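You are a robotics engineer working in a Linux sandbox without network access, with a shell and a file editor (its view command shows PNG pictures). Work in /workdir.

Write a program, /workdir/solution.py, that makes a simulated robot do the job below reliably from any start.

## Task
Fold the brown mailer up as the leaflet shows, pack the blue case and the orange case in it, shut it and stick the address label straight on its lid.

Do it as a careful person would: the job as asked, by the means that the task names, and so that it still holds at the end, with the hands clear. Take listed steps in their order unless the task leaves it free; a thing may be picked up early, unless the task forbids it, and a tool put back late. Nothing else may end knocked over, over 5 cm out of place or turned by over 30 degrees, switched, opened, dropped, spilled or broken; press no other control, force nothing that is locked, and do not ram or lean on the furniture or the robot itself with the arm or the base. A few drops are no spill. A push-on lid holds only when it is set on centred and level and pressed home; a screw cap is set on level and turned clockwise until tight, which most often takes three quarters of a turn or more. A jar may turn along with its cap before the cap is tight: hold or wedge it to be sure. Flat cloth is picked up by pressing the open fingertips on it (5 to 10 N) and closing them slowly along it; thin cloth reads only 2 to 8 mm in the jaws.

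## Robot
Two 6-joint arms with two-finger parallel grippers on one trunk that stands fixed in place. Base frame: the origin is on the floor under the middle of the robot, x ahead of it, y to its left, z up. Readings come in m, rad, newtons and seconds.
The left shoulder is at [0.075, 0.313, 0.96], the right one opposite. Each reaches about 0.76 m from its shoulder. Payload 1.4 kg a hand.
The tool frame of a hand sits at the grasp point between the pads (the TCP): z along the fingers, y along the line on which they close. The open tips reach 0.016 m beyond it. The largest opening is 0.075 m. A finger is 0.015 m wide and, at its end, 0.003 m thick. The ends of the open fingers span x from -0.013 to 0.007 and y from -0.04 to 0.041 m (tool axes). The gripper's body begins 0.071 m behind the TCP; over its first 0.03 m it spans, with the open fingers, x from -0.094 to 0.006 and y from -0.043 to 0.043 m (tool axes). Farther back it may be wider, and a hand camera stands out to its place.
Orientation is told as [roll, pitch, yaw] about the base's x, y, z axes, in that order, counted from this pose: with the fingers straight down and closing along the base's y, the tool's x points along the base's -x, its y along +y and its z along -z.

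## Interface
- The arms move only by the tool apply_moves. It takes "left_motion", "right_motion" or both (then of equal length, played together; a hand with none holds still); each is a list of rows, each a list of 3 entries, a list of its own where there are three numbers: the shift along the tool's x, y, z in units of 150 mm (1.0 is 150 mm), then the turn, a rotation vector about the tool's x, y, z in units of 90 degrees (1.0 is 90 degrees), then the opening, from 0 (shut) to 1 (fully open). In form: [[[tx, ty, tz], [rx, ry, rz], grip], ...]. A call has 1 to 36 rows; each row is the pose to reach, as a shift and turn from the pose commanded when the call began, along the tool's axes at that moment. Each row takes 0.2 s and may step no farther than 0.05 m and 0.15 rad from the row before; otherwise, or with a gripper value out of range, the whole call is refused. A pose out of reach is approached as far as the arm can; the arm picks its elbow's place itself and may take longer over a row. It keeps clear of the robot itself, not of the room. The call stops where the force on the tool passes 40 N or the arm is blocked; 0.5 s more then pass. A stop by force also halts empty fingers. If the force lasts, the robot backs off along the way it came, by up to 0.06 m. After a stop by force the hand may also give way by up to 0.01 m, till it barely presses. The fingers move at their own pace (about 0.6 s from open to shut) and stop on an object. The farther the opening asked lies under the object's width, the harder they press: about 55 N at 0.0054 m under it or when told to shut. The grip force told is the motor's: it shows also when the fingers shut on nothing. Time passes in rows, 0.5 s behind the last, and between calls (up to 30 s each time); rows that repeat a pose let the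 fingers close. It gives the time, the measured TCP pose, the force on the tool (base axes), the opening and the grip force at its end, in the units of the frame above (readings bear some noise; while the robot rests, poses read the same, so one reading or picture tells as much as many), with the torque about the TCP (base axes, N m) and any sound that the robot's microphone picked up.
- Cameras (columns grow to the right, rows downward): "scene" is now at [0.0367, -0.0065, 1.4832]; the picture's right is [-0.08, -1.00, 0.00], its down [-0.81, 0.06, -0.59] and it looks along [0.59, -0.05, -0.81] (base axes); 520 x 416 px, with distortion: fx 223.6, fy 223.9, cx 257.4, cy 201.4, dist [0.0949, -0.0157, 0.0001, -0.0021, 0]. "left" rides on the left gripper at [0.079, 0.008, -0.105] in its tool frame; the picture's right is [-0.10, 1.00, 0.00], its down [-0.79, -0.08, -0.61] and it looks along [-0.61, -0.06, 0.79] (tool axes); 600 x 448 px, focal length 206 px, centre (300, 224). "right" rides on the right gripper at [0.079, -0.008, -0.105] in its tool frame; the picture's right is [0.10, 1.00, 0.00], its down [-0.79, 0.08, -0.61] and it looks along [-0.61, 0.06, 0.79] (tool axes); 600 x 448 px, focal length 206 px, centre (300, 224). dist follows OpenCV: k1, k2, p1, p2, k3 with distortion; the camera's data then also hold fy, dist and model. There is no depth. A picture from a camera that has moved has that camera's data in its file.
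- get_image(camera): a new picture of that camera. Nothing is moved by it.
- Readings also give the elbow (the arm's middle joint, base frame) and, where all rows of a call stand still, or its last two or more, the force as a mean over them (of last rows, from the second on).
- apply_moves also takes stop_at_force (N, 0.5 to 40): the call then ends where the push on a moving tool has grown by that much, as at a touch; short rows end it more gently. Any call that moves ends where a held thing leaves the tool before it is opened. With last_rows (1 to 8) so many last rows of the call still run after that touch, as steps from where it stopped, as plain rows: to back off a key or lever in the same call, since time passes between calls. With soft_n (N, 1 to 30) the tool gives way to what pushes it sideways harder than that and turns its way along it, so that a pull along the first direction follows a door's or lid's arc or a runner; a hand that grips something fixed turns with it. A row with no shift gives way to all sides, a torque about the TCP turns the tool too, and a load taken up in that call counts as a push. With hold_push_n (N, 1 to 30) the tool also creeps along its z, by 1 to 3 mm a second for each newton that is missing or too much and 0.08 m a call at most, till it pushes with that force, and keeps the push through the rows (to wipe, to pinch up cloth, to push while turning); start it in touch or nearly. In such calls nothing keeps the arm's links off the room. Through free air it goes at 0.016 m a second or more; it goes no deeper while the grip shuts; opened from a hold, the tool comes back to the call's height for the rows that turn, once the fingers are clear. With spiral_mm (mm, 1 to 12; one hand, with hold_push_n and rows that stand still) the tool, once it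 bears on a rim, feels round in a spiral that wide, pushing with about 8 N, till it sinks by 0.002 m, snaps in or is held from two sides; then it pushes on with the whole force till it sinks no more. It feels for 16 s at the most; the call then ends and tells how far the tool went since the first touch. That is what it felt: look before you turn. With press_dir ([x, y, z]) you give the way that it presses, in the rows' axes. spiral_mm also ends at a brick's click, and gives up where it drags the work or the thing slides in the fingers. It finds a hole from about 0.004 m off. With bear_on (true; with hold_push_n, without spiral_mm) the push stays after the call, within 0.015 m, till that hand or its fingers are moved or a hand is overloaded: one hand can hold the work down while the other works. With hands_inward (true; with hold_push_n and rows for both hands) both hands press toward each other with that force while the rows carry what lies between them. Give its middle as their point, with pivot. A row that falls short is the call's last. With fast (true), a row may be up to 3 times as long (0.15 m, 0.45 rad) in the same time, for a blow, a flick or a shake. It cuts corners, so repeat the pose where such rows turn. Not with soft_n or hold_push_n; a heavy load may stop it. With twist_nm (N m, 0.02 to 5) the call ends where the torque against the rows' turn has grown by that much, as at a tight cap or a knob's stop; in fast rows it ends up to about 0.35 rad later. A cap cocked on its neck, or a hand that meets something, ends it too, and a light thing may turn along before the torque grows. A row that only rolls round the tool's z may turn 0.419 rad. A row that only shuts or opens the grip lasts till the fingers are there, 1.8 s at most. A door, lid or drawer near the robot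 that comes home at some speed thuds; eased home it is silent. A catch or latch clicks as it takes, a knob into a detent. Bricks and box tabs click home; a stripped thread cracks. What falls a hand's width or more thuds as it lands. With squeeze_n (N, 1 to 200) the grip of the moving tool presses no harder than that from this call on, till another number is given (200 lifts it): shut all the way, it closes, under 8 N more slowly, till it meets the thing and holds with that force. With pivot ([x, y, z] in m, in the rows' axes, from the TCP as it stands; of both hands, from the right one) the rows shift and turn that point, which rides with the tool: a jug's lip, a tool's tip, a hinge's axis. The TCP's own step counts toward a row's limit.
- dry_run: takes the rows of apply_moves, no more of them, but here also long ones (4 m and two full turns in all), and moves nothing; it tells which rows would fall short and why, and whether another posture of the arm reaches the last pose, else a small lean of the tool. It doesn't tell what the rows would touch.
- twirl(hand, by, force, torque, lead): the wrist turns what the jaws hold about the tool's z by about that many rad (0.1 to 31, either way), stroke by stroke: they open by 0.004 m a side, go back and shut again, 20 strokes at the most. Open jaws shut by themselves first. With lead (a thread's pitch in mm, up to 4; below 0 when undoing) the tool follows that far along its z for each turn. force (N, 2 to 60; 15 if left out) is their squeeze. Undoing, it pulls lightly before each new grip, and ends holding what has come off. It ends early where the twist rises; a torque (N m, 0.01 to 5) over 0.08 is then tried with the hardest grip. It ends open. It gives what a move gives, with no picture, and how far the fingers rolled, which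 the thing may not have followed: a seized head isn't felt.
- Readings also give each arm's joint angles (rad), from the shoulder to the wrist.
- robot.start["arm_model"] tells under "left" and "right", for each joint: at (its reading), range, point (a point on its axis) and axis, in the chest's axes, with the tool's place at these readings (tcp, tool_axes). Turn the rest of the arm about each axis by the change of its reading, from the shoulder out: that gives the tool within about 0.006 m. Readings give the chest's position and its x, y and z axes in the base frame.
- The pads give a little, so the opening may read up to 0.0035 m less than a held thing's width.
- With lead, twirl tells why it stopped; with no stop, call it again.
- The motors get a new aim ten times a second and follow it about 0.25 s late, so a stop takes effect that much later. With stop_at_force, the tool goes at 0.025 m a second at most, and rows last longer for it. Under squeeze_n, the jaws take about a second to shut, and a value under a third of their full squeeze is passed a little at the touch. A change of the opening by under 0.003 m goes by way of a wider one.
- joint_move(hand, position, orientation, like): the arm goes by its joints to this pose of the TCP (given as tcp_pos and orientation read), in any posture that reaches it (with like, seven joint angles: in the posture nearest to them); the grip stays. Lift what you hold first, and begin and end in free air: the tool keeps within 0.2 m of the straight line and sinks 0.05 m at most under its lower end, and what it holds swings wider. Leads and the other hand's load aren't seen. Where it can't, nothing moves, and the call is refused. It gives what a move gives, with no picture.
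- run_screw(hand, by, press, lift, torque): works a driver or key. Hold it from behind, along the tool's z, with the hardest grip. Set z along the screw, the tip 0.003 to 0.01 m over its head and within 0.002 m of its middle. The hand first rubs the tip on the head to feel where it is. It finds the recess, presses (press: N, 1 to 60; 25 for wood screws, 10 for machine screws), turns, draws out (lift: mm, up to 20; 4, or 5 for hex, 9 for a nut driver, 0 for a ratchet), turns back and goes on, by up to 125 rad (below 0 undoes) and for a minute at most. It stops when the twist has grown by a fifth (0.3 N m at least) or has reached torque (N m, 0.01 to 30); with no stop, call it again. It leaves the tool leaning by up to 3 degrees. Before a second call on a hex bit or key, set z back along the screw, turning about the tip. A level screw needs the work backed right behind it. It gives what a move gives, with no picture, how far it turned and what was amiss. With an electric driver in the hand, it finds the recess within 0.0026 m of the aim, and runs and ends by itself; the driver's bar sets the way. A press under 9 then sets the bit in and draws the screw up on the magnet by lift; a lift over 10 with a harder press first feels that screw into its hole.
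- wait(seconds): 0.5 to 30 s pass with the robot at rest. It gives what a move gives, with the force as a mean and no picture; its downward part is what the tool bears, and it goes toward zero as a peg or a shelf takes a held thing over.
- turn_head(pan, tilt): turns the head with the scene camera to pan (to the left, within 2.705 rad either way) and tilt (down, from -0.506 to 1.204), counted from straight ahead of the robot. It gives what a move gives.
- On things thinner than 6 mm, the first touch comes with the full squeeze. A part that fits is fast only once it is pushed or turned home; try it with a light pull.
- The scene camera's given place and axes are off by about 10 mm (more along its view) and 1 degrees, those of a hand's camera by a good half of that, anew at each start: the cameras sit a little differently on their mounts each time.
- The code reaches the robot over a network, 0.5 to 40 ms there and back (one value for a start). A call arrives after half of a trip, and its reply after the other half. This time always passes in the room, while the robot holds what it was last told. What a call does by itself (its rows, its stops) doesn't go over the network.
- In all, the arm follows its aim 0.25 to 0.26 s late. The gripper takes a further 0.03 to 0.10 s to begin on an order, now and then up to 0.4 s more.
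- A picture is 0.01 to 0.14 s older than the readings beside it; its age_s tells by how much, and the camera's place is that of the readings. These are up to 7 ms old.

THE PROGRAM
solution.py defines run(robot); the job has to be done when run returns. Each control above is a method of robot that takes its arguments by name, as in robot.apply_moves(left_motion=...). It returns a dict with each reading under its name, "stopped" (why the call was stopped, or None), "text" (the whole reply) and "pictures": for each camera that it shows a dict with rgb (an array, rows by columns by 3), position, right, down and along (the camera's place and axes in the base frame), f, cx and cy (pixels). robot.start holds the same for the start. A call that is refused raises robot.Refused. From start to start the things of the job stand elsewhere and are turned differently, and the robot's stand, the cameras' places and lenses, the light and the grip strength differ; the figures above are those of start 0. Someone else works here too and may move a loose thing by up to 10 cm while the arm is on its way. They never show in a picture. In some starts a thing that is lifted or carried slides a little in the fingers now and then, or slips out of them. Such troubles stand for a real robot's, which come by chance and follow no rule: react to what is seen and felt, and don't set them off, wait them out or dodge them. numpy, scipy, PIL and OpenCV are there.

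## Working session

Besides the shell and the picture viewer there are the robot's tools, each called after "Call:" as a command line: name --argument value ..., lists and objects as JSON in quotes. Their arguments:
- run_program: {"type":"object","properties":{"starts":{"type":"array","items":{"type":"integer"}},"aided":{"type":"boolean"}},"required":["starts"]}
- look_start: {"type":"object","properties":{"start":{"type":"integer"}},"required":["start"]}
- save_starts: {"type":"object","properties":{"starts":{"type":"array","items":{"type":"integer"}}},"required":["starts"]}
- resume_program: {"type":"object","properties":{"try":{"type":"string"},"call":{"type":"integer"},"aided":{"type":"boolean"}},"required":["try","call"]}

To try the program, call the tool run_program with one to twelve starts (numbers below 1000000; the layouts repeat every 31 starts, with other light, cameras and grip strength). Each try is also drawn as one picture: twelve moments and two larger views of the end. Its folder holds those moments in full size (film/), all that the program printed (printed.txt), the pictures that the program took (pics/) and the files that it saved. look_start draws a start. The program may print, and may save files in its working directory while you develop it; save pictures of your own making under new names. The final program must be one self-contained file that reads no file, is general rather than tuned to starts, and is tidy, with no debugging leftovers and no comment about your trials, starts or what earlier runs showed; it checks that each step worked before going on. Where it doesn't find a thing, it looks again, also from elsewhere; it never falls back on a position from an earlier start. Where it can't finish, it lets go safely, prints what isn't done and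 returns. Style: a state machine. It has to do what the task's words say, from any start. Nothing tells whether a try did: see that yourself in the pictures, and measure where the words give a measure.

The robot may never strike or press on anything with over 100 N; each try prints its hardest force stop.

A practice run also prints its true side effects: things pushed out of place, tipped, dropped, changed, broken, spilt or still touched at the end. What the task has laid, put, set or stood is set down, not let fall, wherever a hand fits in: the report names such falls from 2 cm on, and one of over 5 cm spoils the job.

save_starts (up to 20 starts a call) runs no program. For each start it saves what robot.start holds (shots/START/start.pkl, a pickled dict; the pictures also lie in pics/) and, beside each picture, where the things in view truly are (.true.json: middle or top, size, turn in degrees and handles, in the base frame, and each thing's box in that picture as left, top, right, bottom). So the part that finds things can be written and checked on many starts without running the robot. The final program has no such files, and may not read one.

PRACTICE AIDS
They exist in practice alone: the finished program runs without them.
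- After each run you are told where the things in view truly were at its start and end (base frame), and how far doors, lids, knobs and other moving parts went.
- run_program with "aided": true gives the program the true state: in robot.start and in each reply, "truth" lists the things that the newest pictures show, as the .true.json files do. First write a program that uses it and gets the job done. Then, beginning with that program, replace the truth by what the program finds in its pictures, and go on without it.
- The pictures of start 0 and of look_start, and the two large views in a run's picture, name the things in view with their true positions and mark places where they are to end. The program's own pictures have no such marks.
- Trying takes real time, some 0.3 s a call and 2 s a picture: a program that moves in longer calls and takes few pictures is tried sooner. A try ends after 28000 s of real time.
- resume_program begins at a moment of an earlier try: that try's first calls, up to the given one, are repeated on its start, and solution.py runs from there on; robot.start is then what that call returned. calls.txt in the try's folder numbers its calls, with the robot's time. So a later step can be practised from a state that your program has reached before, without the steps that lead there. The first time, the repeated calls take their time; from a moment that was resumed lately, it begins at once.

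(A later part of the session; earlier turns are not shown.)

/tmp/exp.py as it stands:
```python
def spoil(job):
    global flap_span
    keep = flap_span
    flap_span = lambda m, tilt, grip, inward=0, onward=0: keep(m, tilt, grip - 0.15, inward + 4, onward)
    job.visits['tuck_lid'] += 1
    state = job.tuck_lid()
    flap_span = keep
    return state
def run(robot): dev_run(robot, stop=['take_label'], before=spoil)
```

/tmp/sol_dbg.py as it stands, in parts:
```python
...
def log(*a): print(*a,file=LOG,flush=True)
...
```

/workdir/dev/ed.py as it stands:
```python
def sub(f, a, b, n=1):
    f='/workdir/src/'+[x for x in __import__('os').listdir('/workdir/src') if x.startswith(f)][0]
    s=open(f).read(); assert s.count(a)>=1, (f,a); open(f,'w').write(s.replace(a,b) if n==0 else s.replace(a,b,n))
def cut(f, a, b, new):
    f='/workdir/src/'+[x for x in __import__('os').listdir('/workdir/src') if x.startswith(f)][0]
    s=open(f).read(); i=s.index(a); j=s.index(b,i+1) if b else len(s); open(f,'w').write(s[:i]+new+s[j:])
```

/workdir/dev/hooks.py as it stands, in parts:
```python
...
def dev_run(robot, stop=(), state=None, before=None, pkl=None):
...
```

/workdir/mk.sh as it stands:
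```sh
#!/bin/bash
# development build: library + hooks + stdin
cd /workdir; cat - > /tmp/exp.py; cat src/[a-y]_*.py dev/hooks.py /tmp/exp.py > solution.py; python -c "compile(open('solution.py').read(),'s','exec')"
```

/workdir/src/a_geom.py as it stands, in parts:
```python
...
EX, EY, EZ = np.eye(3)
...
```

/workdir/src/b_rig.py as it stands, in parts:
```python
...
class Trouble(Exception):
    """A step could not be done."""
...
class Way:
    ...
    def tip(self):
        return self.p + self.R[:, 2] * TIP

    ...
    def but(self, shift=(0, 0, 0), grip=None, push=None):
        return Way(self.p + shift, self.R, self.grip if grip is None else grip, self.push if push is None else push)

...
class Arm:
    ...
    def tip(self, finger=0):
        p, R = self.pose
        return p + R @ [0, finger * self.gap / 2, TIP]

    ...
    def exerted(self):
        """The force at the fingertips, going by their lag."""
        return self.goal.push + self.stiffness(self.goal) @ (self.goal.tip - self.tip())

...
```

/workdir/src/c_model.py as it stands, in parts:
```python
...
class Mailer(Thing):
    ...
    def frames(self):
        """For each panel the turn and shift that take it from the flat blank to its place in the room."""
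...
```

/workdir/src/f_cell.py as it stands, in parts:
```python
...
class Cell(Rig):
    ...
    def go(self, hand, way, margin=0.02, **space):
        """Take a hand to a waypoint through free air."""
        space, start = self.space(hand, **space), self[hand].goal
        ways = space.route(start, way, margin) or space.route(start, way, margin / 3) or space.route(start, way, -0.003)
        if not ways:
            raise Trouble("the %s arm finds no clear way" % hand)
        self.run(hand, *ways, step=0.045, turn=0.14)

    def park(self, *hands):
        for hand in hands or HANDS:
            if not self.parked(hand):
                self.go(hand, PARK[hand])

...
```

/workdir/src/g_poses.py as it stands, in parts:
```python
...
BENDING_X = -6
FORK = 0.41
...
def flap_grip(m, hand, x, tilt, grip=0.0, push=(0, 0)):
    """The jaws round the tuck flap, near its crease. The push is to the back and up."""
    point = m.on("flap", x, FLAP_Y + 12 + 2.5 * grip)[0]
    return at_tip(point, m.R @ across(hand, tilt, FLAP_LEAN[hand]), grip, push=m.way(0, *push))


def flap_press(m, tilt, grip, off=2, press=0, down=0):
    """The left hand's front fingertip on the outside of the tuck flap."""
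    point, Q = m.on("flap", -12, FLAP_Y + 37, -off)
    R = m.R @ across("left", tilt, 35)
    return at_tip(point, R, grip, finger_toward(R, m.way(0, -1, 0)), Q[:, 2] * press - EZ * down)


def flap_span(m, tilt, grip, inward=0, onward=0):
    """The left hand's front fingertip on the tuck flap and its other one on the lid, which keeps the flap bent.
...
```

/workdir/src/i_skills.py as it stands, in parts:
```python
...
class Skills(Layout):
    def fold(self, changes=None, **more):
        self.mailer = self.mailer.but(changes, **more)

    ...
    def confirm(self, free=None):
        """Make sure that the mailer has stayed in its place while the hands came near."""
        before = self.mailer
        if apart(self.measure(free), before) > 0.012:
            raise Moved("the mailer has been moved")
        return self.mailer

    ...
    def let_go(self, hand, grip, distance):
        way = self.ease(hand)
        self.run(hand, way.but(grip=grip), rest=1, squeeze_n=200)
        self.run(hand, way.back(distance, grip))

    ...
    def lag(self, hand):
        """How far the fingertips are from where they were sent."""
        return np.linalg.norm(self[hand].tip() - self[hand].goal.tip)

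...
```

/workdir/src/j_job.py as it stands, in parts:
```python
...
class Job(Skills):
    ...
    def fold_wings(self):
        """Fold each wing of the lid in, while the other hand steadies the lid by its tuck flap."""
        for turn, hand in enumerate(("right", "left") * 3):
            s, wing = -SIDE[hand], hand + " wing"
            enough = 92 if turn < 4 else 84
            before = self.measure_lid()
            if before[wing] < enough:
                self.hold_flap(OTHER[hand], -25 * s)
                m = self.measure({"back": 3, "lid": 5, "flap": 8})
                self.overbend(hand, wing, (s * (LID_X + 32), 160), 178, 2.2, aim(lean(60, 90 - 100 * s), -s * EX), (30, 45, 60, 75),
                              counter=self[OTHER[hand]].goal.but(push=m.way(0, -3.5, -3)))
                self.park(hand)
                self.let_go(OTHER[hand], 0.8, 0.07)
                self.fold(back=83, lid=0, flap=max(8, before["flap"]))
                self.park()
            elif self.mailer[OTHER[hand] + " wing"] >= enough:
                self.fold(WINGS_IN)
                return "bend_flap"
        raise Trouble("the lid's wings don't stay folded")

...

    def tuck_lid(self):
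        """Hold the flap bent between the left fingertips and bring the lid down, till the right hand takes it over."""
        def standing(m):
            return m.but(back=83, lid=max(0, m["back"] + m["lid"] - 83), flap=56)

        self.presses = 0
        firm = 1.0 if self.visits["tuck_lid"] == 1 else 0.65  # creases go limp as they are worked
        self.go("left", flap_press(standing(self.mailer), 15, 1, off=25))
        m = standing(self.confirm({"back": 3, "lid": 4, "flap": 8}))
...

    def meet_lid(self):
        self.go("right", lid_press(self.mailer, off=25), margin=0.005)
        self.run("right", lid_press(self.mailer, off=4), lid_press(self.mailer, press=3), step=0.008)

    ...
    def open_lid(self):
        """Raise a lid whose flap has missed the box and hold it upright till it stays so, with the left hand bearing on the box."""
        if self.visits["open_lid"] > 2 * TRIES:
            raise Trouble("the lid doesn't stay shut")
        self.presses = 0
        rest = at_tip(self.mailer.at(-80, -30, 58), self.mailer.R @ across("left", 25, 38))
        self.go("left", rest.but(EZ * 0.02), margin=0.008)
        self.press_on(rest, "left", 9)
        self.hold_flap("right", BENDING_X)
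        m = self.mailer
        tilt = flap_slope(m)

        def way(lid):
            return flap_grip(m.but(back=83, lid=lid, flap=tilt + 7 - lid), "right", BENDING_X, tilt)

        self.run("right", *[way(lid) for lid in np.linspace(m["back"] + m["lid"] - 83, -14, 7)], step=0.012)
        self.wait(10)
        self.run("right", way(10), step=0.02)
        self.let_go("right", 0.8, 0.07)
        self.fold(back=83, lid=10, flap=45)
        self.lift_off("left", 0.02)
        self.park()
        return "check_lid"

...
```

```bash
cd /workdir; sed 's/ at <.*//' runs/118_start35/log.txt | grep -vE "press_on|  press 9|peer room|inward|\.ease|press_lid r|\.go|meet_lid|let_go" | cut -c1-130 | tail -n +8
```

```text
 671   .tuck_lid l(-13 24 132) lag(-1 2 -8) g20.1 back 90 lid 11 | m 5 -2 -0 1d
 672   .tuck_lid l(-13 13 129) lag(-1 8 -3) g20.1 back 91 front 82 lid 17 | m 5 -2 -0 1d
 673   .tuck_lid l(-13 3 124) lag(-1 11 2) g20.1 lid 24 | m 5 -2 -0 1d
 674   .tuck_lid l(-13 -5 118) lag(-1 13 5) g20.1 lid 32 | m 5 -2 -0 1d
 675   .tuck_lid l(-13 -14 109) lag(-1 11 7) g19.7 lid 42 | m 5 -2 -0 1d
 676   .tuck_lid l(-13 -22 97) lag(-1 9 7) g19.9 lid 53 | m 5 -2 -0 1d
 677   .tuck_lid l(-13 -27 85) lag(-1 8 7) g19.8 lid 63 | m 5 -2 -0 1d
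 678   .tuck_lid l(-12 -32 79) lag(-0 9 7) g25.2 flap 124 lid 66 | m 4 -2 -0 1d
 687   .tuck_lid l(-42 -74 115) lag(-1 -2 -4) g24.6 flap 96 | m 4 -0 -0 -0d
 692 STATE press_lid #387
 707   .lift_off r(45 -25 108) lag(0 2 2) g0.3 flap 97 lid 69 | m 5 -5 -0 -2d
 712 STATE check_lid #393
 712   fit n403/0.88 m 5 -2 -0 -1d back 92(91)
 717   fit n193/0.93 m 1 -1 -3 -1d z 3() back 91(91) lid 68(69) flap 90(97)
 722 STATE open_lid #397
 728 press 9 [-1.9  0.6 12. ]
 736   fit n160/0.88 m 3 -2 -0 -0d back 92(91) lid 68(69) flap 90(97)
 737   .hold_flap r(-5 -52 68) lag(1 0 0) g71.9  | m 3 -2 -0 -0d
 738   .shut r(-9 -17 142) lag(-3 0 1) g23.1 flap 80 lid 51 | m 3 -2 -0 -0d
 740   .shut r(-8 -17 143) lag(-2 1 2) g0.2  | m 3 -2 -0 -0d
 741   .shut r(-8 -17 143) lag(-2 1 2) g0.2  | m 3 -2 -0 -0d
 742   .shut r(-8 -17 143) lag(-2 1 2) g0.2  | m 3 -2 -0 -0d
 743   .shut r(-8 -17 143) lag(-2 1 2) g0.2  | m 3 -2 -0 -0d
 744   .shut r(-8 -17 143) lag(-2 1 2) g0.2  | m 3 -2 -0 -0d
 744 TROUBLE Trouble('the right hand missed the tuck flap') [('open_lid', 2462), ('hold_flap', 2335)] back 91 flap 80 front 82 lbe
 744 STATE review_box #408
 746   .withdraw l(-118 -61 93) lag(1 -5 -6) g0.0  | m 5 -1 -0 -0d
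 752   .withdraw r(34 -53 166) lag(-0 1 2) g0.2  | m 5 -1 -0 -0d
 758   fit n404/0.87 m 5 -2 -0 -0d back 92(91) lid 41(51) flap 24(80)
 758 STATE check_lid #413
 758   fit n400/0.87 m 4 -2 -0 -0d back 92(91)
 762   fit n103/0.84 m 1 -0 1 1d z -1() back 91(91) lid 52(51) flap 78(80)
 766 STATE open_lid #417
 773 press 9 [-0.3 -0.6  9.8]
 779   fit n167/0.87 m 1 -2 -0 -0d back 91(91) lid 46(51) flap 78(80)
 780   .hold_flap r(-6 -37 106) lag(0 1 -0) g72.0  | m 1 -2 -0 -0d
 783   .shut r(-8 2 158) lag(-2 3 8) g2.3 flap 45 lid 17 | m 1 -2 -0 -0d
 786   .open_lid r(-7 78 152) lag(-1 -2 0) g2.0 back 86 flap 86 lid -22 | m 1 -2 1 -0d
 798   .open_lid r(-8 42 163) lag(-2 1 5) g2.0 flap 64 lid -0 | m 1 -2 -0 -0d
 802   .lift_off l(-86 -35 78) lag(1 -2 -0) g0.2  | m 1 -2 -0 -0d
 812 STATE check_lid #433
 812   fit n485/0.88 m 5 -2 -0 1d back 80(86)
 817   fit n233/0.88 m 1 4 -3 -0d z 3() back 80(86) lid 8(-0) flap 60(64)
 823 STATE fold_wings #437
 823   fit n470/0.87 m 4 -2 -0 0d back 81(86) lid 8(-0) flap 61(64) lw 98(97) rw 100(98)
 823 STATE bend_flap #438
 829   fit n310/0.82 m 6 -2 -0 1d back 80(86) lid 9(-0) flap 60(64)
 831   .hold_flap r(-6 46 158) lag(-0 -2 -0) g60.3  | m 6 -2 -0 1d
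 832   .shut r(-7 48 157) lag(-1 -2 -1) g14.2  | m 6 -2 -0 1d
 833   .shut r(-7 48 158) lag(-1 -1 1) g2.3  | m 6 -1 -0 1d
 834   .hold_flap r(-6 48 157) lag(-0 -1 -0) g2.3  | m 6 -1 -0 1d
 835   .bend_flap r(-5 88 143) lag(1 -2 -2) g2.3 flap 101 lid -25 | m 6 -1 -0 1d
 836   .bend_flap r(-6 92 137) lag(0 -0 -3) g2.3 flap 118 lid -28 | m 6 -1 -0 1d
 842   .bend_flap r(-6 58 158) lag(-0 -0 0) g2.3 flap 65 lid -5 | m 6 -2 -0 1d
 850   fit n478/0.88 m 5 -2 -0 1d back 83(86) lid -0(-5) flap 56(65)
 850 STATE tuck_lid #453
 854   fit n446/0.90 m 5 -2 -0 1d back 83(86) lid -1(-5) flap 56(65)
 855   .tuck_lid l(-11 78 178) lag(1 -3 -5) g75.2  | m 5 -2 -0 1d
 856   .tuck_lid l(-12 60 164) lag(0 -4 -7) g75.2 flap 81 lid 4 | m 5 -2 -0 1d
 858   .tuck_lid l(-13 43 142) lag(-1 -8 -10) g67.5 flap 102 lid 13 | m 5 -2 -0 1d
 859   .tuck_lid l(-13 35 135) lag(-1 -8 -7) g48.9 flap 114 lid 9 | m 5 -2 -0 1d
 860   .tuck_lid l(-13 32 136) lag(-1 -5 -4) g30.8 flap 118 | m 5 -2 -0 1d
 861   .tuck_lid l(-11 11 129) lag(1 -6 -4) g31.1 flap 114 lid 24 | m 5 -2 -0 1d
 862   .tuck_lid l(-11 -1 122) lag(1 -3 -3) g31.0 lid 35 | m 5 -2 -0 1d
 863   .tuck_lid l(-11 -10 114) lag(1 -1 -1) g31.1 flap 111 lid 43 | m 5 -2 -0 1d
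 864   .tuck_lid l(-11 -17 104) lag(1 -0 -1) g30.9 lid 52 | m 5 -2 -0 1d
 865   .tuck_lid l(-11 -22 93) lag(1 1 -0) g30.7 lid 60 | m 5 -2 -0 1d
 866   .tuck_lid l(-11 -28 80) lag(1 0 -2) g30.8 lid 71 | m 5 -2 -0 1d
 867   .tuck_lid l(-11 -29 70) lag(1 2 -1) g30.7 lid 78 | m 5 -2 -0 1d
 868   .tuck_lid l(-8 -37 71) lag(4 3 4) g35.5 flap 99 | m 5 -2 -0 1d
 877   .tuck_lid l(-41 -74 109) lag(-1 -3 -5) g35.4 flap 89 | m 5 -3 -0 1d
 882 STATE press_lid #472
 898   .lift_off r(46 -25 109) lag(1 2 2) g0.1 flap 97 lid 72 | m 4 -4 -0 1d
 902 STATE check_lid #478
 902   fit n390/0.85 m 4 -2 -0 -0d back 92(91)
 907   fit n197/0.91 m 2 -1 -3 -0d z 3() back 92(91) lid 71(72) flap 88(97)
 913 STATE press_lid #482
 934   .lift_off r(45 -25 108) lag(0 2 2) g0.0 flap 97 lid 71 | m 5 -3 -0 -0d
 939 STATE check_lid #490
 939   fit n408/0.83 m 5 -2 -0 -0d back 92(91)
 944   fit n200/0.92 m 1 -0 -3 0d z 3() back 92(91) lid 71(71) flap 88(97)
 949 STATE press_lid #494
 970   .lift_off r(47 -27 108) lag(2 -1 2) g0.0 flap 97 lid 71 | m 5 -2 -0 -1d
 975 STATE check_lid #502
 975   fit n402/0.85 m 5 -2 -0 -1d back 92(91)
 980   fit n192/0.90 m 1 1 -3 -1d z 2() back 92(91) lid 71(71) flap 88(97)
 985 STATE open_lid #506
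 992 press 9 [-2.8  1.  12.9]
 998   fit n170/0.88 m 4 -2 -0 0d back 92(91) lid 71(71) flap 88(97)
1000   .hold_flap r(-6 -53 65) lag(0 -0 1) g71.8  | m 4 -2 -0 0d
1002   .shut r(-6 -21 143) lag(0 -0 4) g16.6 flap 80 lid 52 | m 4 -2 -0 0d
1003   .shut r(-6 -21 143) lag(-0 -0 4) g0.0  | m 4 -2 -0 0d
1003 TROUBLE Trouble('the right hand missed the tuck flap') [('open_lid', 2462), ('hold_flap', 2335)] back 91 flap 80 front 82 lbe
1003 STATE review_box #513
1005   .withdraw l(-117 -57 97) lag(0 1 -2) g0.1  | m 4 -1 -0 0d
1011   .withdraw r(35 -57 166) lag(-1 1 2) g0.0  | m 4 -1 -0 0d
1017   fit n395/0.91 m 4 -1 -0 -0d back 92(91) lid 41(52) flap 23(80)
1017 STATE check_lid #518
1017   fit n385/0.89 m 4 -1 -0 -0d back 92(91)
1021   fit n188/0.82 m -0 -4 1 -4d z -1() back 91(91) lid 52(52) flap 72(80)
1025 STATE open_lid #522
1032 press 9 [-1.8  0.5 13. ]
1038   fit n146/0.87 m 3 -1 -0 0d back 91(91) lid 51(52) flap 72(80)
1039   .hold_flap r(-5 -44 99) lag(1 0 -0) g71.9  | m 3 -1 -0 -1d
1041   .shut r(-6 -5 160) lag(0 5 14) g3.0 back 84 flap 42 lid 28 | m 3 -1 -0 -1d
1042   .shut r(-7 -6 160) lag(-1 5 15) g2.1  | m 3 -1 -0 -1d
1046   .open_lid r(-6 80 153) lag(0 -0 1) g2.0 back 82 flap 90 lid -22 | m 3 -1 1 0d
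1057   .open_lid r(-7 44 166) lag(-1 3 8) g2.0 flap 69 lid 0 | m 3 -1 -0 0d
1062   .lift_off l(-81 -37 74) lag(2 -3 -4) g0.0  | m 3 -1 -0 0d
1072 STATE check_lid #539
1072   fit n500/0.86 m 4 -2 -0 0d back 76(82)
1077   fit n241/0.87 m 0 4 -2 0d z 2() back 76(82) lid 8(1) flap 65(69)
1082 STATE fold_wings #543
1082   fit n470/0.84 m 4 -2 -0 0d back 76(82) lid 10(1) flap 66(69) lw 98(96) rw 100(98)
1082 STATE bend_flap #544
1088   fit n322/0.86 m 5 -2 -0 1d back 75(82) lid 11(1) flap 67(69)
1090   .hold_flap r(-6 56 156) lag(0 -1 -0) g60.4  | m 5 -2 -0 1d
1091   .shut r(-6 62 158) lag(-0 1 2) g18.3  | m 5 -2 -0 1d
1092   .shut r(-6 61 156) lag(-0 1 -0) g2.0  | m 5 -1 -0 1d
1093   .hold_flap r(-6 60 155) lag(0 -1 -1) g2.0  | m 5 -2 -0 1d
1094   .bend_flap r(-6 90 143) lag(-0 0 -2) g2.0 flap 100 lid -19 | m 5 -2 -0 1d
1096   .bend_flap r(-7 93 138) lag(-1 1 -2) g2.0 flap 117 | m 6 -2 -0 1d
1101   .bend_flap r(-6 57 158) lag(0 -1 -0) g2.0 flap 62 lid 2 | m 6 -3 -0 -0d
1109   fit n461/0.85 m 4 -2 -0 -1d back 82(82) lid 2(2) flap 56(64)
1109 STATE tuck_lid #559
1114   fit n451/0.87 m 5 -2 -0 -0d back 81(82) lid 3(2) flap 57(64)
1115   .tuck_lid l(-10 77 180) lag(2 -2 -3) g74.7  | m 5 -2 -0 -0d
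1116   .tuck_lid l(-11 58 164) lag(1 -4 -6) g74.7 flap 81 lid 9 | m 5 -2 -0 -0d
1118   .tuck_lid l(-14 42 140) lag(-2 -8 -11) g67.6 flap 100 lid 17 | m 5 -2 -0 -0d
1119   .tuck_lid l(-12 35 134) lag(-0 -6 -7) g48.8 flap 113 | m 5 -2 -0 -0d
1121   .tuck_lid l(-13 32 137) lag(-1 -4 -3) g31.0  | m 5 -2 -0 -0d
1122   .tuck_lid l(-11 13 130) lag(1 -5 -3) g31.0 flap 109 lid 30 | m 5 -2 -0 -0d
1123   .tuck_lid l(-11 -0 122) lag(1 -3 -3) g31.1 lid 40 | m 5 -2 -0 -0d
1124   .tuck_lid l(-11 -9 113) lag(1 -0 -1) g31.1 flap 106 lid 49 | m 5 -2 -0 -0d
1125   .tuck_lid l(-11 -17 104) lag(1 0 -1) g31.1 lid 57 | m 5 -2 -0 -0d
1126   .tuck_lid l(-11 -23 94) lag(1 1 0) g31.1 lid 65 | m 5 -2 -0 -0d
1127   .tuck_lid l(-12 -26 81) lag(-0 2 -1) g31.1 lid 75 | m 5 -2 -0 -0d
1128   .tuck_lid l(-12 -29 72) lag(0 2 1) g31.0 lid 81 | m 5 -1 -0 -0d
1129   .tuck_lid l(-10 -37 71) lag(2 2 4) g36.4 back 84 flap 94 | m 5 -2 -0 -0d
1137   .tuck_lid l(-42 -73 110) lag(-1 -2 -3) g36.3  | m 4 -3 -0 1d
1142 STATE press_lid #578
1158   .lift_off r(46 -26 108) lag(1 1 1) g0.1 flap 94 lid 78 | m 4 -4 -0 1d
1162 STATE check_lid #584
1162   fit n385/0.86 m 4 -2 -0 -0d back 90(90)
1166   fit n228/0.92 m 3 -1 -0 0d z -0() back 91(90) lid 76(78) flap 84(94)
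1170 STATE press_lid #588
1191   .lift_off r(46 -25 110) lag(1 2 3) g0.0 flap 94 lid 81 | m 4 -2 -0 -0d
1196 STATE check_lid #596
1196   fit n398/0.87 m 4 -2 -0 -0d back 91(91)
1200   fit n219/0.91 m 1 0 -0 0d z -0() back 92(91) lid 79(81) flap 82(94)
1203 STATE press_lid #600
1225   .lift_off r(45 -24 110) lag(-0 3 3) g0.0 flap 94 lid 82 | m 4 -2 -0 -0d
1229 STATE check_lid #608
1229   fit n403/0.89 m 4 -2 -0 -0d back 92(91)
1233   fit n220/0.90 m 4 -1 -1 0d z 0() back 92(91) lid 80(82) flap 81(94)
1236 STATE take_label #612
1236 HALT
```

```bash
cd /workdir; cat > /tmp/e.py <<'E'
exec(open('/workdir/dev/ed.py').read())
cut('j', '''    def tuck_lid(self):''', '''    def meet_lid(self):''', '''    def fork_flap(self):
        """Bend the tuck flap down with one of the left fingertips and bring the other one up behind the lid.
        Gives how firm the flap has proved: its crease goes limp if the lid has to be opened again."""
        def standing(m):
            return m.but(back=83, lid=max(0, m["back"] + m["lid"] - 83), flap=56)

        bend, firmnesses = (104, (0.3, 0.55, 0.8, 1.0)) if self.visits["open_lid"] else (110, (1.0, 1.2))
        self.go("left", flap_press(standing(self.mailer), 15, 1, off=25))
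        m = standing(self.confirm({"back": 3, "lid": 4, "flap": 8}))
        self.run("left", flap_press(m, 5, 1, off=4), step=0.01)
        for lid, flap, tilt, grip, press, down in ((5, 72, 5, 1, 0.3, 1.5), (8, 95, 0, 0.9, 1, 2)):
            way = flap_press(m.but(lid=m["lid"] + lid, flap=flap), tilt, grip, press=press, down=down)
            self.run("left", way.but(push=way.push * firmnesses[0]), step=0.01)
        way = flap_press(m.but(lid=m["lid"] + 8, flap=bend), 0, 0.65, press=1.2, down=1.9)
        for firm in firmnesses:
            self.run("left", way.but(push=way.push * firm), step=0.01)
            if self["left"].tip()[2] < way.tip[2] + 0.004:
                break
        self.mailer = m.but(back=84, lid=m["lid"] + 9, flap=bend + 2)
        self.run("left", *[flap_span(self.mailer, 0, grip, force * firm) for grip, force in ((0.55, 2.4), (0.47, 1.8), (FORK, 1.4))], rest=1)
        _, behind, below = (self["left"].goal.tip - self["left"].tip()) @ m.R
        if behind > 0.007 and below < -0.002 or self["left"].gap > 0.037:
            self.fold(lid=m["lid"] + 5, flap=50)
            raise Trouble("the tuck flap doesn't bend")
        return firm

    def tuck_lid(self):
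        """Keep the flap bent between the left fingertips and bring the lid down, till the right hand takes it over."""
        self.presses = 0
        firm = self.fork_flap()
        m, inward = self.mailer, 1.5 * firm
        for back, lid, tilt in ((87, 18, 5), (89, 27, 11), (90, 36, 18), (90, 45, 25), (90, 54, 33), (90, 63, 43), (90, 71, 52)):
            m = m.but(back=back, lid=max(lid, m["lid"]))
            self.run("left", flap_span(m, tilt, FORK, inward, firm * (1.3 - lid / 150)), step=0.01)
            if lid > 40 and self.lag("left") > 0.025:
                self.fold(back=86, lid=lid - 15, flap=80)
                raise Trouble("the lid catches on the box")
            bearing = -self["left"].exerted() @ m.frames["lid"][0][:, 1]
            inward = np.clip(inward + 0.4 * (2.2 * firm - bearing), 0, 2.5 * firm)
        self.run("left", flap_span(m.but(lid=74, flap=92), 50, 0.48, 0, 0.5), rest=1)
        self.mailer = m.but(back=83, lid=84, flap=86)
        self.meet_lid()
        self.run("left", self["left"].goal.back(0.02), self["left"].goal.back(0.05).but(EZ * 0.02), step=0.01)
        self.park("left")
        return "press_lid"

''')
sub('j', '''                return "bend_flap"
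''', '''                return "tuck_lid" if self.visits["open_lid"] and self.mailer["flap"] > 35 else "bend_flap"
''')
sub('j', '''        self.run("right", way(10), step=0.02)
        self.let_go("right", 0.8, 0.07)
        self.fold(back=83, lid=10, flap=45)''', '''        self.run("right", flap_grip(m.but(back=83, lid=8, flap=24), "right", BENDING_X, 25), step=0.015, rest=8)
        self.run("right", flap_grip(m.but(back=83, lid=5, flap=48), "right", BENDING_X, 46), step=0.015)
        self.let_go("right", 0.8, 0.07)
        self.fold(back=83, lid=5, flap=50)''')
sub('j', '''"""Raise a lid whose flap has missed the box and hold it upright till it stays so, with the left hand bearing on the box."""''',
 '''"""Raise a lid that its flap doesn't hold and straighten the flap, with the left hand bearing on the box."""''')
E
python /tmp/e.py; ./mk.sh <<'E'
def run(robot): dev_run(robot)
E
grep -n "tuck\|lid:" dev/tuck.py | head; cat > dev/tuck.py <<'E'
import sys,glob,re
for d in sorted(glob.glob('/workdir/runs/%s_start*'%sys.argv[1])):
    st={}; out=[]
    for l in open(d+'/log.txt'):
        body=l.split('>')[-1] if 'STATE' in l else l.split('|')[0]
        if 'STATE' in l or ' .' in l[:9]:
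            for k,v in re.findall(r'\b(flap|lid|back|lw|rw) (-?\d+)',body): st[k]=int(v)
        if 'STATE tuck_lid' in l: out.append('\n   w%d/%d'%(st['lw'],st['rw'])); n=0
        if '.fork_flap' in l:
            n+=1
            if n>=4: out.append('%d:%d'%(st.get('lid',0)+st['back']-83,st['flap']))
        if '.tuck_lid' in l: out.append('%d:%d'%(st.get('lid',0)+st['back']-83,st['flap'])); last=l.split('|')[1].strip()
        if 'STATE check_lid' in l and out: out.append('[%d]'%(st['lid']+st['back']))
    print(d[-7:],' '.join(out).strip())
E
```

```text
8:        if 'STATE tuck_lid' in l: out.append('\n   w%d/%d'%(st['lw'],st['rw'])); n=0
9:        if '.tuck_lid' in l:
```

Call:
run_program --starts '[35,46,51,39,41,44,48,50,54,58,59,60]' --aided true

```text
start 35: the program ran to its end; ended at 894 s after 485 calls; force stops 1, the hardest at 40 N; side effects: none; picture: runs/119_start35/film.png
truly, at the start (base frame, m): brown mailer middle [0.353, 0.104, 0.741], turned -111.0 degrees; blue case middle [0.313, 0.351, 0.748], turned -69.0 degrees; brown mailer inside top [0.356, 0.102, 0.743], turned -111.0 degrees; orange case middle [0.542, 0.278, 0.748], turned -74.0 degrees; address label middle [0.406, -0.263, 0.815], turned -56.0 degrees; brown mailer right front ear middle [0.246, 0.036, 0.741], turned to -0.0 degrees (shut 90.0, open 0.0); brown mailer right wall top middle [0.302, -0.029, 0.741], turned to -0.0 degrees (shut 90.0, open 0.0); brown mailer right outer wall middle [0.313, 0.0, 0.741], turned to -0.0 degrees (shut 90.0, open 0.0); brown mailer right inner wall middle [0.291, -0.057, 0.741], turned to -0.0 degrees (shut 90.0, open 0.0); brown mailer right back ear middle [0.387, -0.018, 0.741], turned to 0.0 degrees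 (shut 90.0, open 0.0); brown mailer front wall middle [0.281, 0.131, 0.741], turned to 0.0 degrees (shut 90.0, open 0.0); brown mailer back wall middle [0.425, 0.076, 0.741], turned to -0.0 degrees (shut 90.0, open 0.0); brown mailer left front ear middle [0.318, 0.225, 0.741], turned to -0.0 degrees (shut 90.0, open 0.0); brown mailer right lid wing middle [0.462, -0.037, 0.741], turned to 0.0 degrees (shut 90.0, open 0.0); brown mailer left inner wall middle [0.414, 0.264, 0.741], turned to -0.0 degrees (shut 90.0, open 0.0); brown mailer left wall top middle [0.403, 0.236, 0.741], turned to -0.0 degrees (shut 90.0, open 0.0)
truly, at the end (base frame, m): brown mailer middle [0.432, 0.066, 0.741], turned -77.0 degrees; address label middle [0.438, 0.048, 0.796], turned -77.0 degrees; yellow lead middle [0.313, 0.562, 0.743]; green lead middle [0.397, 0.562, 0.743]; label feeder middle [0.446, -0.237, 0.777], turned -56.0 degrees; green knurled adaptor middle [0.46, -0.625, 0.767], turned -90.0 degrees; brown mailer left wall top middle [0.414, 0.144, 0.797], turned to 83.7 degrees (shut 90.0, open 0.0); yellow plug middle [0.29, 0.688, 0.747], turned 5.0 degrees; yellow plug middle [0.336, 0.688, 0.747], turned 1.0 degrees; brown mailer left front ear middle [0.383, 0.137, 0.77], turned to 89.8 degrees (shut 90.0, open 0.0); brown mailer left outer wall middle [0.413, 0.148, 0.769], turned to 89.5 degrees (shut 90.0, open 0.0); green plug middle [0.374, 0.688, 0.747], turned 177.0 degrees; brown mailer left inner wall middle [0.414, 0.141, 0.771], turned to 95.5 degrees (shut 90.0, open 0.0); green plug middle [0.42, 0.688, 0.747], turned 1.0 degrees; brown mailer lid middle [0.432, 0.066, 0.794], turned to 91.4 degrees (shut 90.0, open 0.0); fittings board middle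 [0.55, -0.655, 0.748], turned -90.0 degrees
truly, parts that move: brown mailer right front ear turns from 90 (shut) to 0 (open) degrees: -0 at the start, -0.8 to 156.3 on the way, 89.8 at the end; brown mailer right wall top turns from 90 (shut) to 0 (open) degrees: -0 at the start, -0 to 88.7 on the way, 82.9 at the end; brown mailer right outer wall turns from 90 (shut) to 0 (open) degrees: -0 at the start, -2.2 to 91.3 on the way, 89.5 at the end; brown mailer right inner wall turns from 90 (shut) to 0 (open) degrees: -0 at the start, -0 to 111.5 on the way, 96.3 at the end; brown mailer right back ear turns from 90 (shut) to 0 (open) degrees: 0 at the start, -4.9 to 155.1 on the way, 89.4 at the end; brown mailer front wall turns from 90 (shut) to 0 (open) degrees: 0 at the start, -4.6 to 87.6 on the way, 81.9 at the end; brown mailer back wall turns from 90 (shut) to 0 (open) degrees: -0 at the start, -0 to 139.7 on the way, 91.4 at the end; brown mailer left front ear turns from 90 (shut) to 0 (open) degrees: -0 at the start, -1.3 to 162.6 on the way, 89.8 at the end

start 46: the program ran to its end; ended at 780 s after 429 calls; force stops 0; side effects: none; picture: runs/119_start46/film.png
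truly, at the start (base frame, m): brown mailer middle [0.453, 0.031, 0.741], turned -75.0 degrees; blue case middle [0.419, 0.302, 0.748], turned 51.0 degrees; brown mailer inside top [0.456, 0.032, 0.743], turned -75.0 degrees; orange case middle [0.526, 0.36, 0.748], turned 132.0 degrees; address label middle [0.565, -0.222, 0.815], turned -101.0 degrees; brown mailer front wall middle [0.378, 0.011, 0.741], turned to 0.0 degrees (shut 90.0, open 0.0); brown mailer right front ear middle [0.405, -0.086, 0.741], turned to -0.0 degrees (shut 90.0, open 0.0); yellow lead middle [0.413, 0.562, 0.743]; brown mailer left front ear middle [0.354, 0.11, 0.741], turned to -0.0 degrees (shut 90.0, open 0.0); brown mailer right outer wall middle [0.481, -0.076, 0.741], turned to -0.0 degrees (shut 90.0, open 0.0); yellow plug middle [0.39, 0.688, 0.747], turned 5.0 degrees; brown mailer right wall top middle [0.489, -0.106, 0.741], turned to -0.0 degrees (shut 90.0, open 0.0); brown mailer right inner wall middle [0.496, -0.135, 0.741], turned to -0.0 degrees (shut 90.0, open 0.0); brown mailer left outer wall middle [0.424, 0.138, 0.741], turned to -0.0 degrees (shut 90.0, open 0.0); yellow plug middle [0.436, 0.688, 0.747], turned 1.0 degrees; green lead middle [0.497, 0.562, 0.743]
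truly, at the end (base frame, m): brown mailer middle [0.469, 0.071, 0.741], turned -82.0 degrees; address label middle [0.472, 0.052, 0.796], turned -82.0 degrees; yellow lead middle [0.413, 0.562, 0.743]; green lead middle [0.497, 0.562, 0.743]; brown mailer left wall top middle [0.457, 0.15, 0.797], turned to 84.1 degrees (shut 90.0, open 0.0); yellow plug middle [0.39, 0.688, 0.747], turned 5.0 degrees; brown mailer left front ear middle [0.426, 0.145, 0.77], turned to 89.8 degrees (shut 90.0, open 0.0); brown mailer left outer wall middle [0.457, 0.153, 0.769], turned to 89.5 degrees (shut 90.0, open 0.0); brown mailer left inner wall middle [0.458, 0.146, 0.771], turned to 95.1 degrees (shut 90.0, open 0.0); green knurled adaptor middle [0.56, -0.625, 0.767], turned -90.0 degrees; green plug middle [0.474, 0.688, 0.747], turned 178.0 degrees; label feeder middle [0.612, -0.232, 0.777], turned -101.0 degrees; brown mailer lid middle [0.469, 0.071, 0.794], turned to 91.4 degrees (shut 90.0, open 0.0); brown mailer front wall middle [0.416, 0.063, 0.768], turned to 81.8 degrees (shut 90.0, open 0.0); brown mailer tuck flap middle [0.422, 0.064, 0.768], turned to 87.9 degrees (shut 90.0, open 0.0)
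truly, parts that move: brown mailer front wall turns from 90 (shut) to 0 (open) degrees: 0 at the start, -3.7 to 86 on the way, 81.8 at the end; brown mailer right front ear turns from 90 (shut) to 0 (open) degrees: -0 at the start, -0 to 154.7 on the way, 89.7 at the end; brown mailer left front ear turns from 90 (shut) to 0 (open) degrees: -0 at the start, -0.9 to 149.7 on the way, 89.8 at the end; brown mailer right outer wall turns from 90 (shut) to 0 (open) degrees: -0 at the start, -1.4 to 90.8 on the way, 89.5 at the end; brown mailer right wall top turns from 90 (shut) to 0 (open) degrees: -0 at the start, -0 to 87.7 on the way, 81.4 at the end; brown mailer right inner wall turns from 90 (shut) to 0 (open) degrees: -0 at the start, -0 to 110.1 on the way, 97.7 at the end; brown mailer left outer wall turns from 90 (shut) to 0 (open) degrees: -0 at the start, -0 to 90.5 on the way, 89.5 at the end; brown mailer left inner wall turns from 90 (shut) to 0 (open) degrees: -0 at the start, -3 to 110.6 on the way, 95.1 at the end

start 51: the program ran to its end; ended at 838 s after 444 calls; force stops 0; side effects: none; picture: runs/119_start51/film.png
truly, at the start (base frame, m): brown mailer middle [0.43, 0.042, 0.741], turned -112.0 degrees; blue case middle [0.373, 0.339, 0.748], turned 12.0 degrees; brown mailer inside top [0.434, 0.041, 0.743], turned -112.0 degrees; orange case middle [0.303, 0.249, 0.748], turned -85.0 degrees; address label middle [0.476, -0.232, 0.815], turned -100.0 degrees; brown mailer right front ear middle [0.322, -0.023, 0.741], turned to -0.0 degrees (shut 90.0, open 0.0); brown mailer right wall top middle [0.377, -0.089, 0.741], turned to -0.0 degrees (shut 90.0, open 0.0); brown mailer right outer wall middle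 [0.388, -0.06, 0.741], turned to -0.0 degrees (shut 90.0, open 0.0); brown mailer right inner wall middle [0.365, -0.117, 0.741], turned to -0.0 degrees (shut 90.0, open 0.0); brown mailer front wall middle [0.359, 0.071, 0.741], turned to 0.0 degrees (shut 90.0, open 0.0); brown mailer left front ear middle [0.399, 0.165, 0.741], turned to -0.0 degrees (shut 90.0, open 0.0); brown mailer left inner wall middle [0.496, 0.201, 0.741], turned to -0.0 degrees (shut 90.0, open 0.0); brown mailer left wall top middle [0.484, 0.174, 0.741], turned to -0.0 degrees (shut 90.0, open 0.0); brown mailer left outer wall middle [0.473, 0.145, 0.741], turned to -0.0 degrees (shut 90.0, open 0.0); brown mailer right back ear middle [0.462, -0.08, 0.741], turned to 0.0 degrees (shut 90.0, open 0.0); brown mailer back wall middle [0.502, 0.013, 0.741], turned to -0.0 degrees (shut 90.0, open 0.0)
truly, at the end (base frame, m): brown mailer middle [0.461, 0.064, 0.741], turned -81.0 degrees; address label middle [0.467, 0.045, 0.796], turned -81.0 degrees; yellow lead middle [0.313, 0.562, 0.743]; green lead middle [0.397, 0.562, 0.743]; green knurled adaptor middle [0.46, -0.625, 0.767], turned -90.0 degrees; yellow plug middle [0.29, 0.688, 0.747], turned 5.0 degrees; yellow plug middle [0.336, 0.688, 0.747], turned 1.0 degrees; brown mailer left wall top middle [0.449, 0.143, 0.797], turned to 81.9 degrees (shut 90.0, open 0.0); label feeder middle [0.523, -0.24, 0.777], turned -100.0 degrees; green plug middle [0.374, 0.688, 0.747], turned 178.0 degrees; brown mailer left front ear middle [0.417, 0.138, 0.77], turned to 89.8 degrees (shut 90.0, open 0.0); brown mailer left outer wall middle [0.448, 0.146, 0.769], turned to 89.5 degrees (shut 90.0, open 0.0); green plug middle [0.42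, 0.688, 0.747], turned 1.0 degrees; brown mailer left inner wall middle [0.449, 0.139, 0.771], turned to 97.3 degrees (shut 90.0, open 0.0); fittings board middle [0.55, -0.655, 0.748], turned -90.0 degrees; brown mailer lid middle [0.461, 0.064, 0.794], turned to 91.4 degrees (shut 90.0, open 0.0)
truly, parts that move: brown mailer right front ear turns from 90 (shut) to 0 (open) degrees: -0 at the start, -0.9 to 156.2 on the way, 89.8 at the end; brown mailer right wall top turns from 90 (shut) to 0 (open) degrees: -0 at the start, -0 to 86.1 on the way, 79.2 at the end; brown mailer right outer wall turns from 90 (shut) to 0 (open) degrees: -0 at the start, -1.9 to 91.5 on the way, 89.6 at the end; brown mailer right inner wall turns from 90 (shut) to 0 (open) degrees: -0 at the start, -0 to 111.9 on the way, 99.9 at the end; brown mailer front wall turns from 90 (shut) to 0 (open) degrees: 0 at the start, -4 to 86.6 on the way, 81.5 at the end; brown mailer left front ear turns from 90 (shut) to 0 (open) degrees: -0 at the start, -1.2 to 156 on the way, 89.8 at the end; brown mailer left inner wall turns from 90 (shut) to 0 (open) degrees: -0 at the start, -3.5 to 109.5 on the way, 97.3 at the end; brown mailer left wall top turns from 90 (shut) to 0 (open) degrees: -0 at the start, -2.4 to 92.5 on the way, 81.9 at the end

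start 39: the program ran to its end; ended at 907 s after 498 calls; force stops 1, the hardest at 40 N; side effects: none; picture: runs/119_start39/film.png
truly, at the start (base frame, m): brown mailer middle [0.374, 0.108, 0.741], turned -141.0 degrees; blue case middle [0.391, 0.335, 0.748], turned -32.0 degrees; brown mailer inside top [0.376, 0.105, 0.743], turned -141.0 degrees; orange case middle [0.56, 0.272, 0.748], turned -86.0 degrees; address label middle [0.348, -0.263, 0.815], turned -53.0 degrees; brown mailer right inner wall middle [0.24, 0.0, 0.741], turned to -0.0 degrees (shut 90.0, open 0.0); brown mailer right wall top middle [0.264, 0.019, 0.741], turned to -0.0 degrees (shut 90.0, open 0.0); brown mailer right outer wall middle [0.288, 0.038, 0.741], turned to -0.0 degrees (shut 90.0, open 0.0); brown mailer right back ear middle [0.343, -0.014, 0.741], turned to 0.0 degrees (shut 90.0, open 0.0); brown mailer right front ear middle [0.248, 0.103, 0.741], turned to -0.0 degrees (shut 90.0, open 0.0); brown mailer right lid wing middle [0.399, -0.068, 0.741], turned to 0.0 degrees (shut 90.0, open 0.0); brown mailer back wall middle [0.422, 0.048, 0.741], turned to -0.0 degrees (shut 90.0, open 0.0); yellow lead middle [0.313, 0.562, 0.743]; brown mailer front wall middle [0.326, 0.168, 0.741], turned to 0.0 degrees (shut 90.0, open 0.0); brown mailer lid middle [0.47, -0.01, 0.741], turned to -0.0 degrees (shut 90.0, open 0.0); label feeder middle [0.386, -0.234, 0.777], turned -53.0 degrees
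truly, at the end (base frame, m): address label middle [0.475, 0.051, 0.796], turned -68.0 degrees; yellow lead middle [0.313, 0.562, 0.743]; label feeder middle [0.386, -0.234, 0.777], turned -53.0 degrees; green lead middle [0.397, 0.562, 0.743]; green knurled adaptor middle [0.46, -0.625, 0.767], turned -90.0 degrees; brown mailer left wall top middle [0.44, 0.147, 0.797], turned to 82.0 degrees (shut 90.0, open 0.0); yellow plug middle [0.29, 0.688, 0.747], turned 5.0 degrees; yellow plug middle [0.336, 0.688, 0.747], turned 1.0 degrees; brown mailer left front ear middle [0.41, 0.137, 0.77], turned to 89.8 degrees (shut 90.0, open 0.0); green plug middle [0.374, 0.688, 0.747], turned 177.0 degrees; brown mailer left outer wall middle [0.439, 0.15, 0.769], turned to 89.5 degrees (shut 90.0, open 0.0); brown mailer left inner wall middle [0.441, 0.144, 0.771], turned to 97.1 degrees (shut 90.0, open 0.0); green plug middle [0.42, 0.688, 0.747], turned 1.0 degrees; yellow knurled adaptor middle [0.58, -0.625, 0.767], turned -90.0 degrees; fittings board middle [0.55, -0.655, 0.748], turned -90.0 degrees; brown mailer lid middle [0.465, 0.071, 0.794], turned to 91.4 degrees (shut 90.0, open 0.0)
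truly, parts that move: brown mailer right inner wall turns from 90 (shut) to 0 (open) degrees: -0 at the start, -0 to 108.5 on the way, 98.7 at the end; brown mailer right wall top turns from 90 (shut) to 0 (open) degrees: -0 at the start, -0.1 to 86.8 on the way, 80.5 at the end; brown mailer right outer wall turns from 90 (shut) to 0 (open) degrees: -0 at the start, -2.1 to 91.4 on the way, 89.6 at the end; brown mailer right back ear turns from 90 (shut) to 0 (open) degrees: 0 at the start, -4.7 to 154.5 on the way, 89.4 at the end; brown mailer right front ear turns from 90 (shut) to 0 (open) degrees: -0 at the start, -0 to 153.3 on the way, 89.8 at the end; brown mailer right lid wing turns from 90 (shut) to 0 (open) degrees: 0 at the start, 0 to 171.2 on the way, 99.1 at the end; brown mailer back wall turns from 90 (shut) to 0 (open) degrees: -0 at the start, -0 to 140 on the way, 91.4 at the end; brown mailer front wall turns from 90 (shut) to 0 (open) degrees: 0 at the start, -4.9 to 86 on the way, 81.5 at the end

start 41: the program ran to its end; ended at 869 s after 471 calls; force stops 1, the hardest at 40 N; side effects: none; picture: runs/119_start41/film.png
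truly, at the start (base frame, m): brown mailer middle [0.409, 0.022, 0.741], turned 121.0 degrees; blue case middle [0.261, 0.353, 0.748], turned 8.0 degrees; brown mailer inside top [0.405, 0.02, 0.743], turned 121.0 degrees; orange case middle [0.492, 0.355, 0.748], turned 94.0 degrees; address label middle [0.358, -0.253, 0.815], turned -71.0 degrees; brown mailer lid middle [0.278, -0.057, 0.741], turned to -0.0 degrees (shut 90.0, open 0.0); brown mailer right inner wall middle [0.321, 0.169, 0.741], turned to -0.0 degrees (shut 90.0, open 0.0); brown mailer tuck flap middle [0.217, -0.093, 0.741], turned to -0.0 degrees (shut 90.0, open 0.0); brown mailer right wall top middle [0.336, 0.144, 0.741], turned to -0.0 degrees (shut 90.0, open 0.0); brown mailer back wall middle [0.343, -0.018, 0.741], turned to -0.0 degrees (shut 90.0, open 0.0); brown mailer left lid wing middle [0.325, -0.135, 0.741], turned to 0.0 degrees (shut 90.0, open 0.0); brown mailer right lid wing middle [0.231, 0.022, 0.741], turned to 0.0 degrees (shut 90.0, open 0.0); brown mailer right outer wall middle [0.352, 0.117, 0.741], turned to -0.0 degrees (shut 90.0, open 0.0); brown mailer right front ear middle [0.422, 0.148, 0.741], turned to -0.0 degrees (shut 90.0, open 0.0); brown mailer left back ear middle [0.396, -0.104, 0.741], turned to 0.0 degrees (shut 90.0, open 0.0); brown mailer right back ear middle [0.292, 0.07, 0.741], turned to 0.0 degrees (shut 90.0, open 0.0)
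truly, at the end (base frame, m): brown mailer middle [0.481, 0.063, 0.741], turned -81.0 degrees; address label middle [0.492, 0.041, 0.796], turned -80.0 degrees; green lead middle [0.347, 0.562, 0.743]; yellow lead middle [0.263, 0.562, 0.743]; label feeder middle [0.404, -0.238, 0.777], turned -71.0 degrees; green knurled adaptor middle [0.41, -0.625, 0.767], turned -90.0 degrees; yellow plug middle [0.286, 0.688, 0.747], turned 1.0 degrees; green plug middle [0.324, 0.688, 0.747], turned 177.0 degrees; green plug middle [0.37, 0.688, 0.747], turned 1.0 degrees; brown mailer left wall top middle [0.468, 0.143, 0.797], turned to 83.2 degrees (shut 90.0, open 0.0); yellow knurled adaptor middle [0.53, -0.625, 0.767], turned -90.0 degrees; brown mailer left front ear middle [0.437, 0.137, 0.77], turned to 89.8 degrees (shut 90.0, open 0.0); brown mailer left outer wall middle [0.468, 0.146, 0.769], turned to 89.5 degrees (shut 90.0, open 0.0); fittings board middle [0.5, -0.655, 0.748], turned -90.0 degrees; brown mailer left inner wall middle [0.469, 0.139, 0.771], turned to 96.0 degrees (shut 90.0, open 0.0); brown mailer lid middle [0.481, 0.063, 0.794], turned to 91.4 degrees (shut 90.0, open 0.0)
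truly, parts that move: brown mailer lid turns from 90 (shut) to 0 (open) degrees: -0 at the start, -2.5 to 91.4 on the way, 91.4 at the end; brown mailer right inner wall turns from 90 (shut) to 0 (open) degrees: -0 at the start, -0 to 111.3 on the way, 99.3 at the end; brown mailer tuck flap turns from 90 (shut) to 0 (open) degrees: -0 at the start, -0 to 116 on the way, 87.9 at the end; brown mailer right wall top turns from 90 (shut) to 0 (open) degrees: -0 at the start, -0 to 87.8 on the way, 79.9 at the end; brown mailer back wall turns from 90 (shut) to 0 (open) degrees: -0 at the start, -0 to 140.2 on the way, 91.4 at the end; brown mailer left lid wing turns from 90 (shut) to 0 (open) degrees: 0 at the start, 0 to 171.6 on the way, 99.4 at the end; brown mailer right lid wing turns from 90 (shut) to 0 (open) degrees: 0 at the start, -0.1 to 172 on the way, 99.9 at the end; brown mailer right outer wall turns from 90 (shut) to 0 (open) degrees: -0 at the start, -1.8 to 91.2 on the way, 89.6 at the end

start 44: the program ran to its end; ended at 879 s after 484 calls; force stops 0; side effects: none; picture: runs/119_start44/film.png
truly, at the start (base frame, m): brown mailer middle [0.431, -0.007, 0.741], turned -88.0 degrees; blue case middle [0.578, 0.268, 0.748], turned 11.0 degrees; brown mailer inside top [0.435, -0.006, 0.743], turned -88.0 degrees; orange case middle [0.593, 0.175, 0.748], turned 90.0 degrees; address label middle [0.512, -0.339, 0.815], turned -79.0 degrees; yellow lead middle [0.363, 0.462, 0.743]; yellow plug middle [0.34, 0.588, 0.747], turned 5.0 degrees; brown mailer right front ear middle [0.359, -0.11, 0.741], turned to -0.0 degrees (shut 90.0, open 0.0); yellow plug middle [0.386, 0.588, 0.747], turned 1.0 degrees; brown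 mailer front wall middle [0.354, -0.009, 0.741], turned to 0.0 degrees (shut 90.0, open 0.0); green lead middle [0.447, 0.462, 0.743]; green plug middle [0.424, 0.588, 0.747], turned 177.0 degrees; brown mailer right outer wall middle [0.434, -0.118, 0.741], turned to -0.0 degrees (shut 90.0, open 0.0); brown mailer right wall top middle [0.435, -0.148, 0.741], turned to -0.0 degrees (shut 90.0, open 0.0); brown mailer left front ear middle [0.352, 0.092, 0.741], turned to -0.0 degrees (shut 90.0, open 0.0); green plug middle [0.47, 0.588, 0.747], turned 1.0 degrees
truly, at the end (base frame, m): brown mailer middle [0.468, 0.086, 0.741], turned -83.0 degrees; address label middle [0.472, 0.067, 0.796], turned -84.0 degrees; yellow lead middle [0.363, 0.462, 0.743]; green lead middle [0.447, 0.462, 0.743]; yellow plug middle [0.34, 0.588, 0.747], turned 5.0 degrees; yellow plug middle [0.386, 0.588, 0.747], turned 1.0 degrees; green plug middle [0.424, 0.588, 0.747], turned 177.0 degrees; green plug middle [0.47, 0.588, 0.747], turned 1.0 degrees; label feeder middle [0.559, -0.33, 0.777], turned -79.0 degrees; brown mailer left wall top middle [0.459, 0.166, 0.797], turned to 82.6 degrees (shut 90.0, open 0.0); brown mailer left front ear middle [0.427, 0.162, 0.77], turned to 89.8 degrees (shut 90.0, open 0.0); brown mailer left outer wall middle [0.458, 0.169, 0.769], turned to 89.5 degrees (shut 90.0, open 0.0); brown mailer left inner wall middle [0.459, 0.162, 0.771], turned to 96.6 degrees (shut 90.0, open 0.0); brown mailer front wall middle [0.415, 0.08, 0.768], turned to 81.7 degrees (shut 90.0, open 0.0); brown mailer lid middle [0.468, 0.086, 0.794], turned to 91.4 degrees (shut 90.0, open 0.0); brown mailer tuck flap middle [0.421, 0.081, 0.768], turned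 to 87.9 degrees (shut 90.0, open 0.0)
truly, parts that move: brown mailer right front ear turns from 90 (shut) to 0 (open) degrees: -0 at the start, -0 to 154.9 on the way, 89.7 at the end; brown mailer front wall turns from 90 (shut) to 0 (open) degrees: 0 at the start, -3.8 to 87.4 on the way, 81.7 at the end; brown mailer right outer wall turns from 90 (shut) to 0 (open) degrees: -0 at the start, -1.5 to 91.1 on the way, 89.5 at the end; brown mailer right wall top turns from 90 (shut) to 0 (open) degrees: -0 at the start, -0.1 to 87.1 on the way, 80.9 at the end; brown mailer left front ear turns from 90 (shut) to 0 (open) degrees: -0 at the start, -0.9 to 154.7 on the way, 89.8 at the end; brown mailer right inner wall turns from 90 (shut) to 0 (open) degrees: -0 at the start, -0 to 111.9 on the way, 98.3 at the end; brown mailer left inner wall turns from 90 (shut) to 0 (open) degrees: -0 at the start, -1.9 to 109.5 on the way, 96.6 at the end; brown mailer left wall top turns from 90 (shut) to 0 (open) degrees: -0 at the start, -1.8 to 91.4 on the way, 82.6 at the end

start 48: the program ran to its end; ended at 924 s after 493 calls; force stops 0; side effects: none; picture: runs/119_start48/film.png
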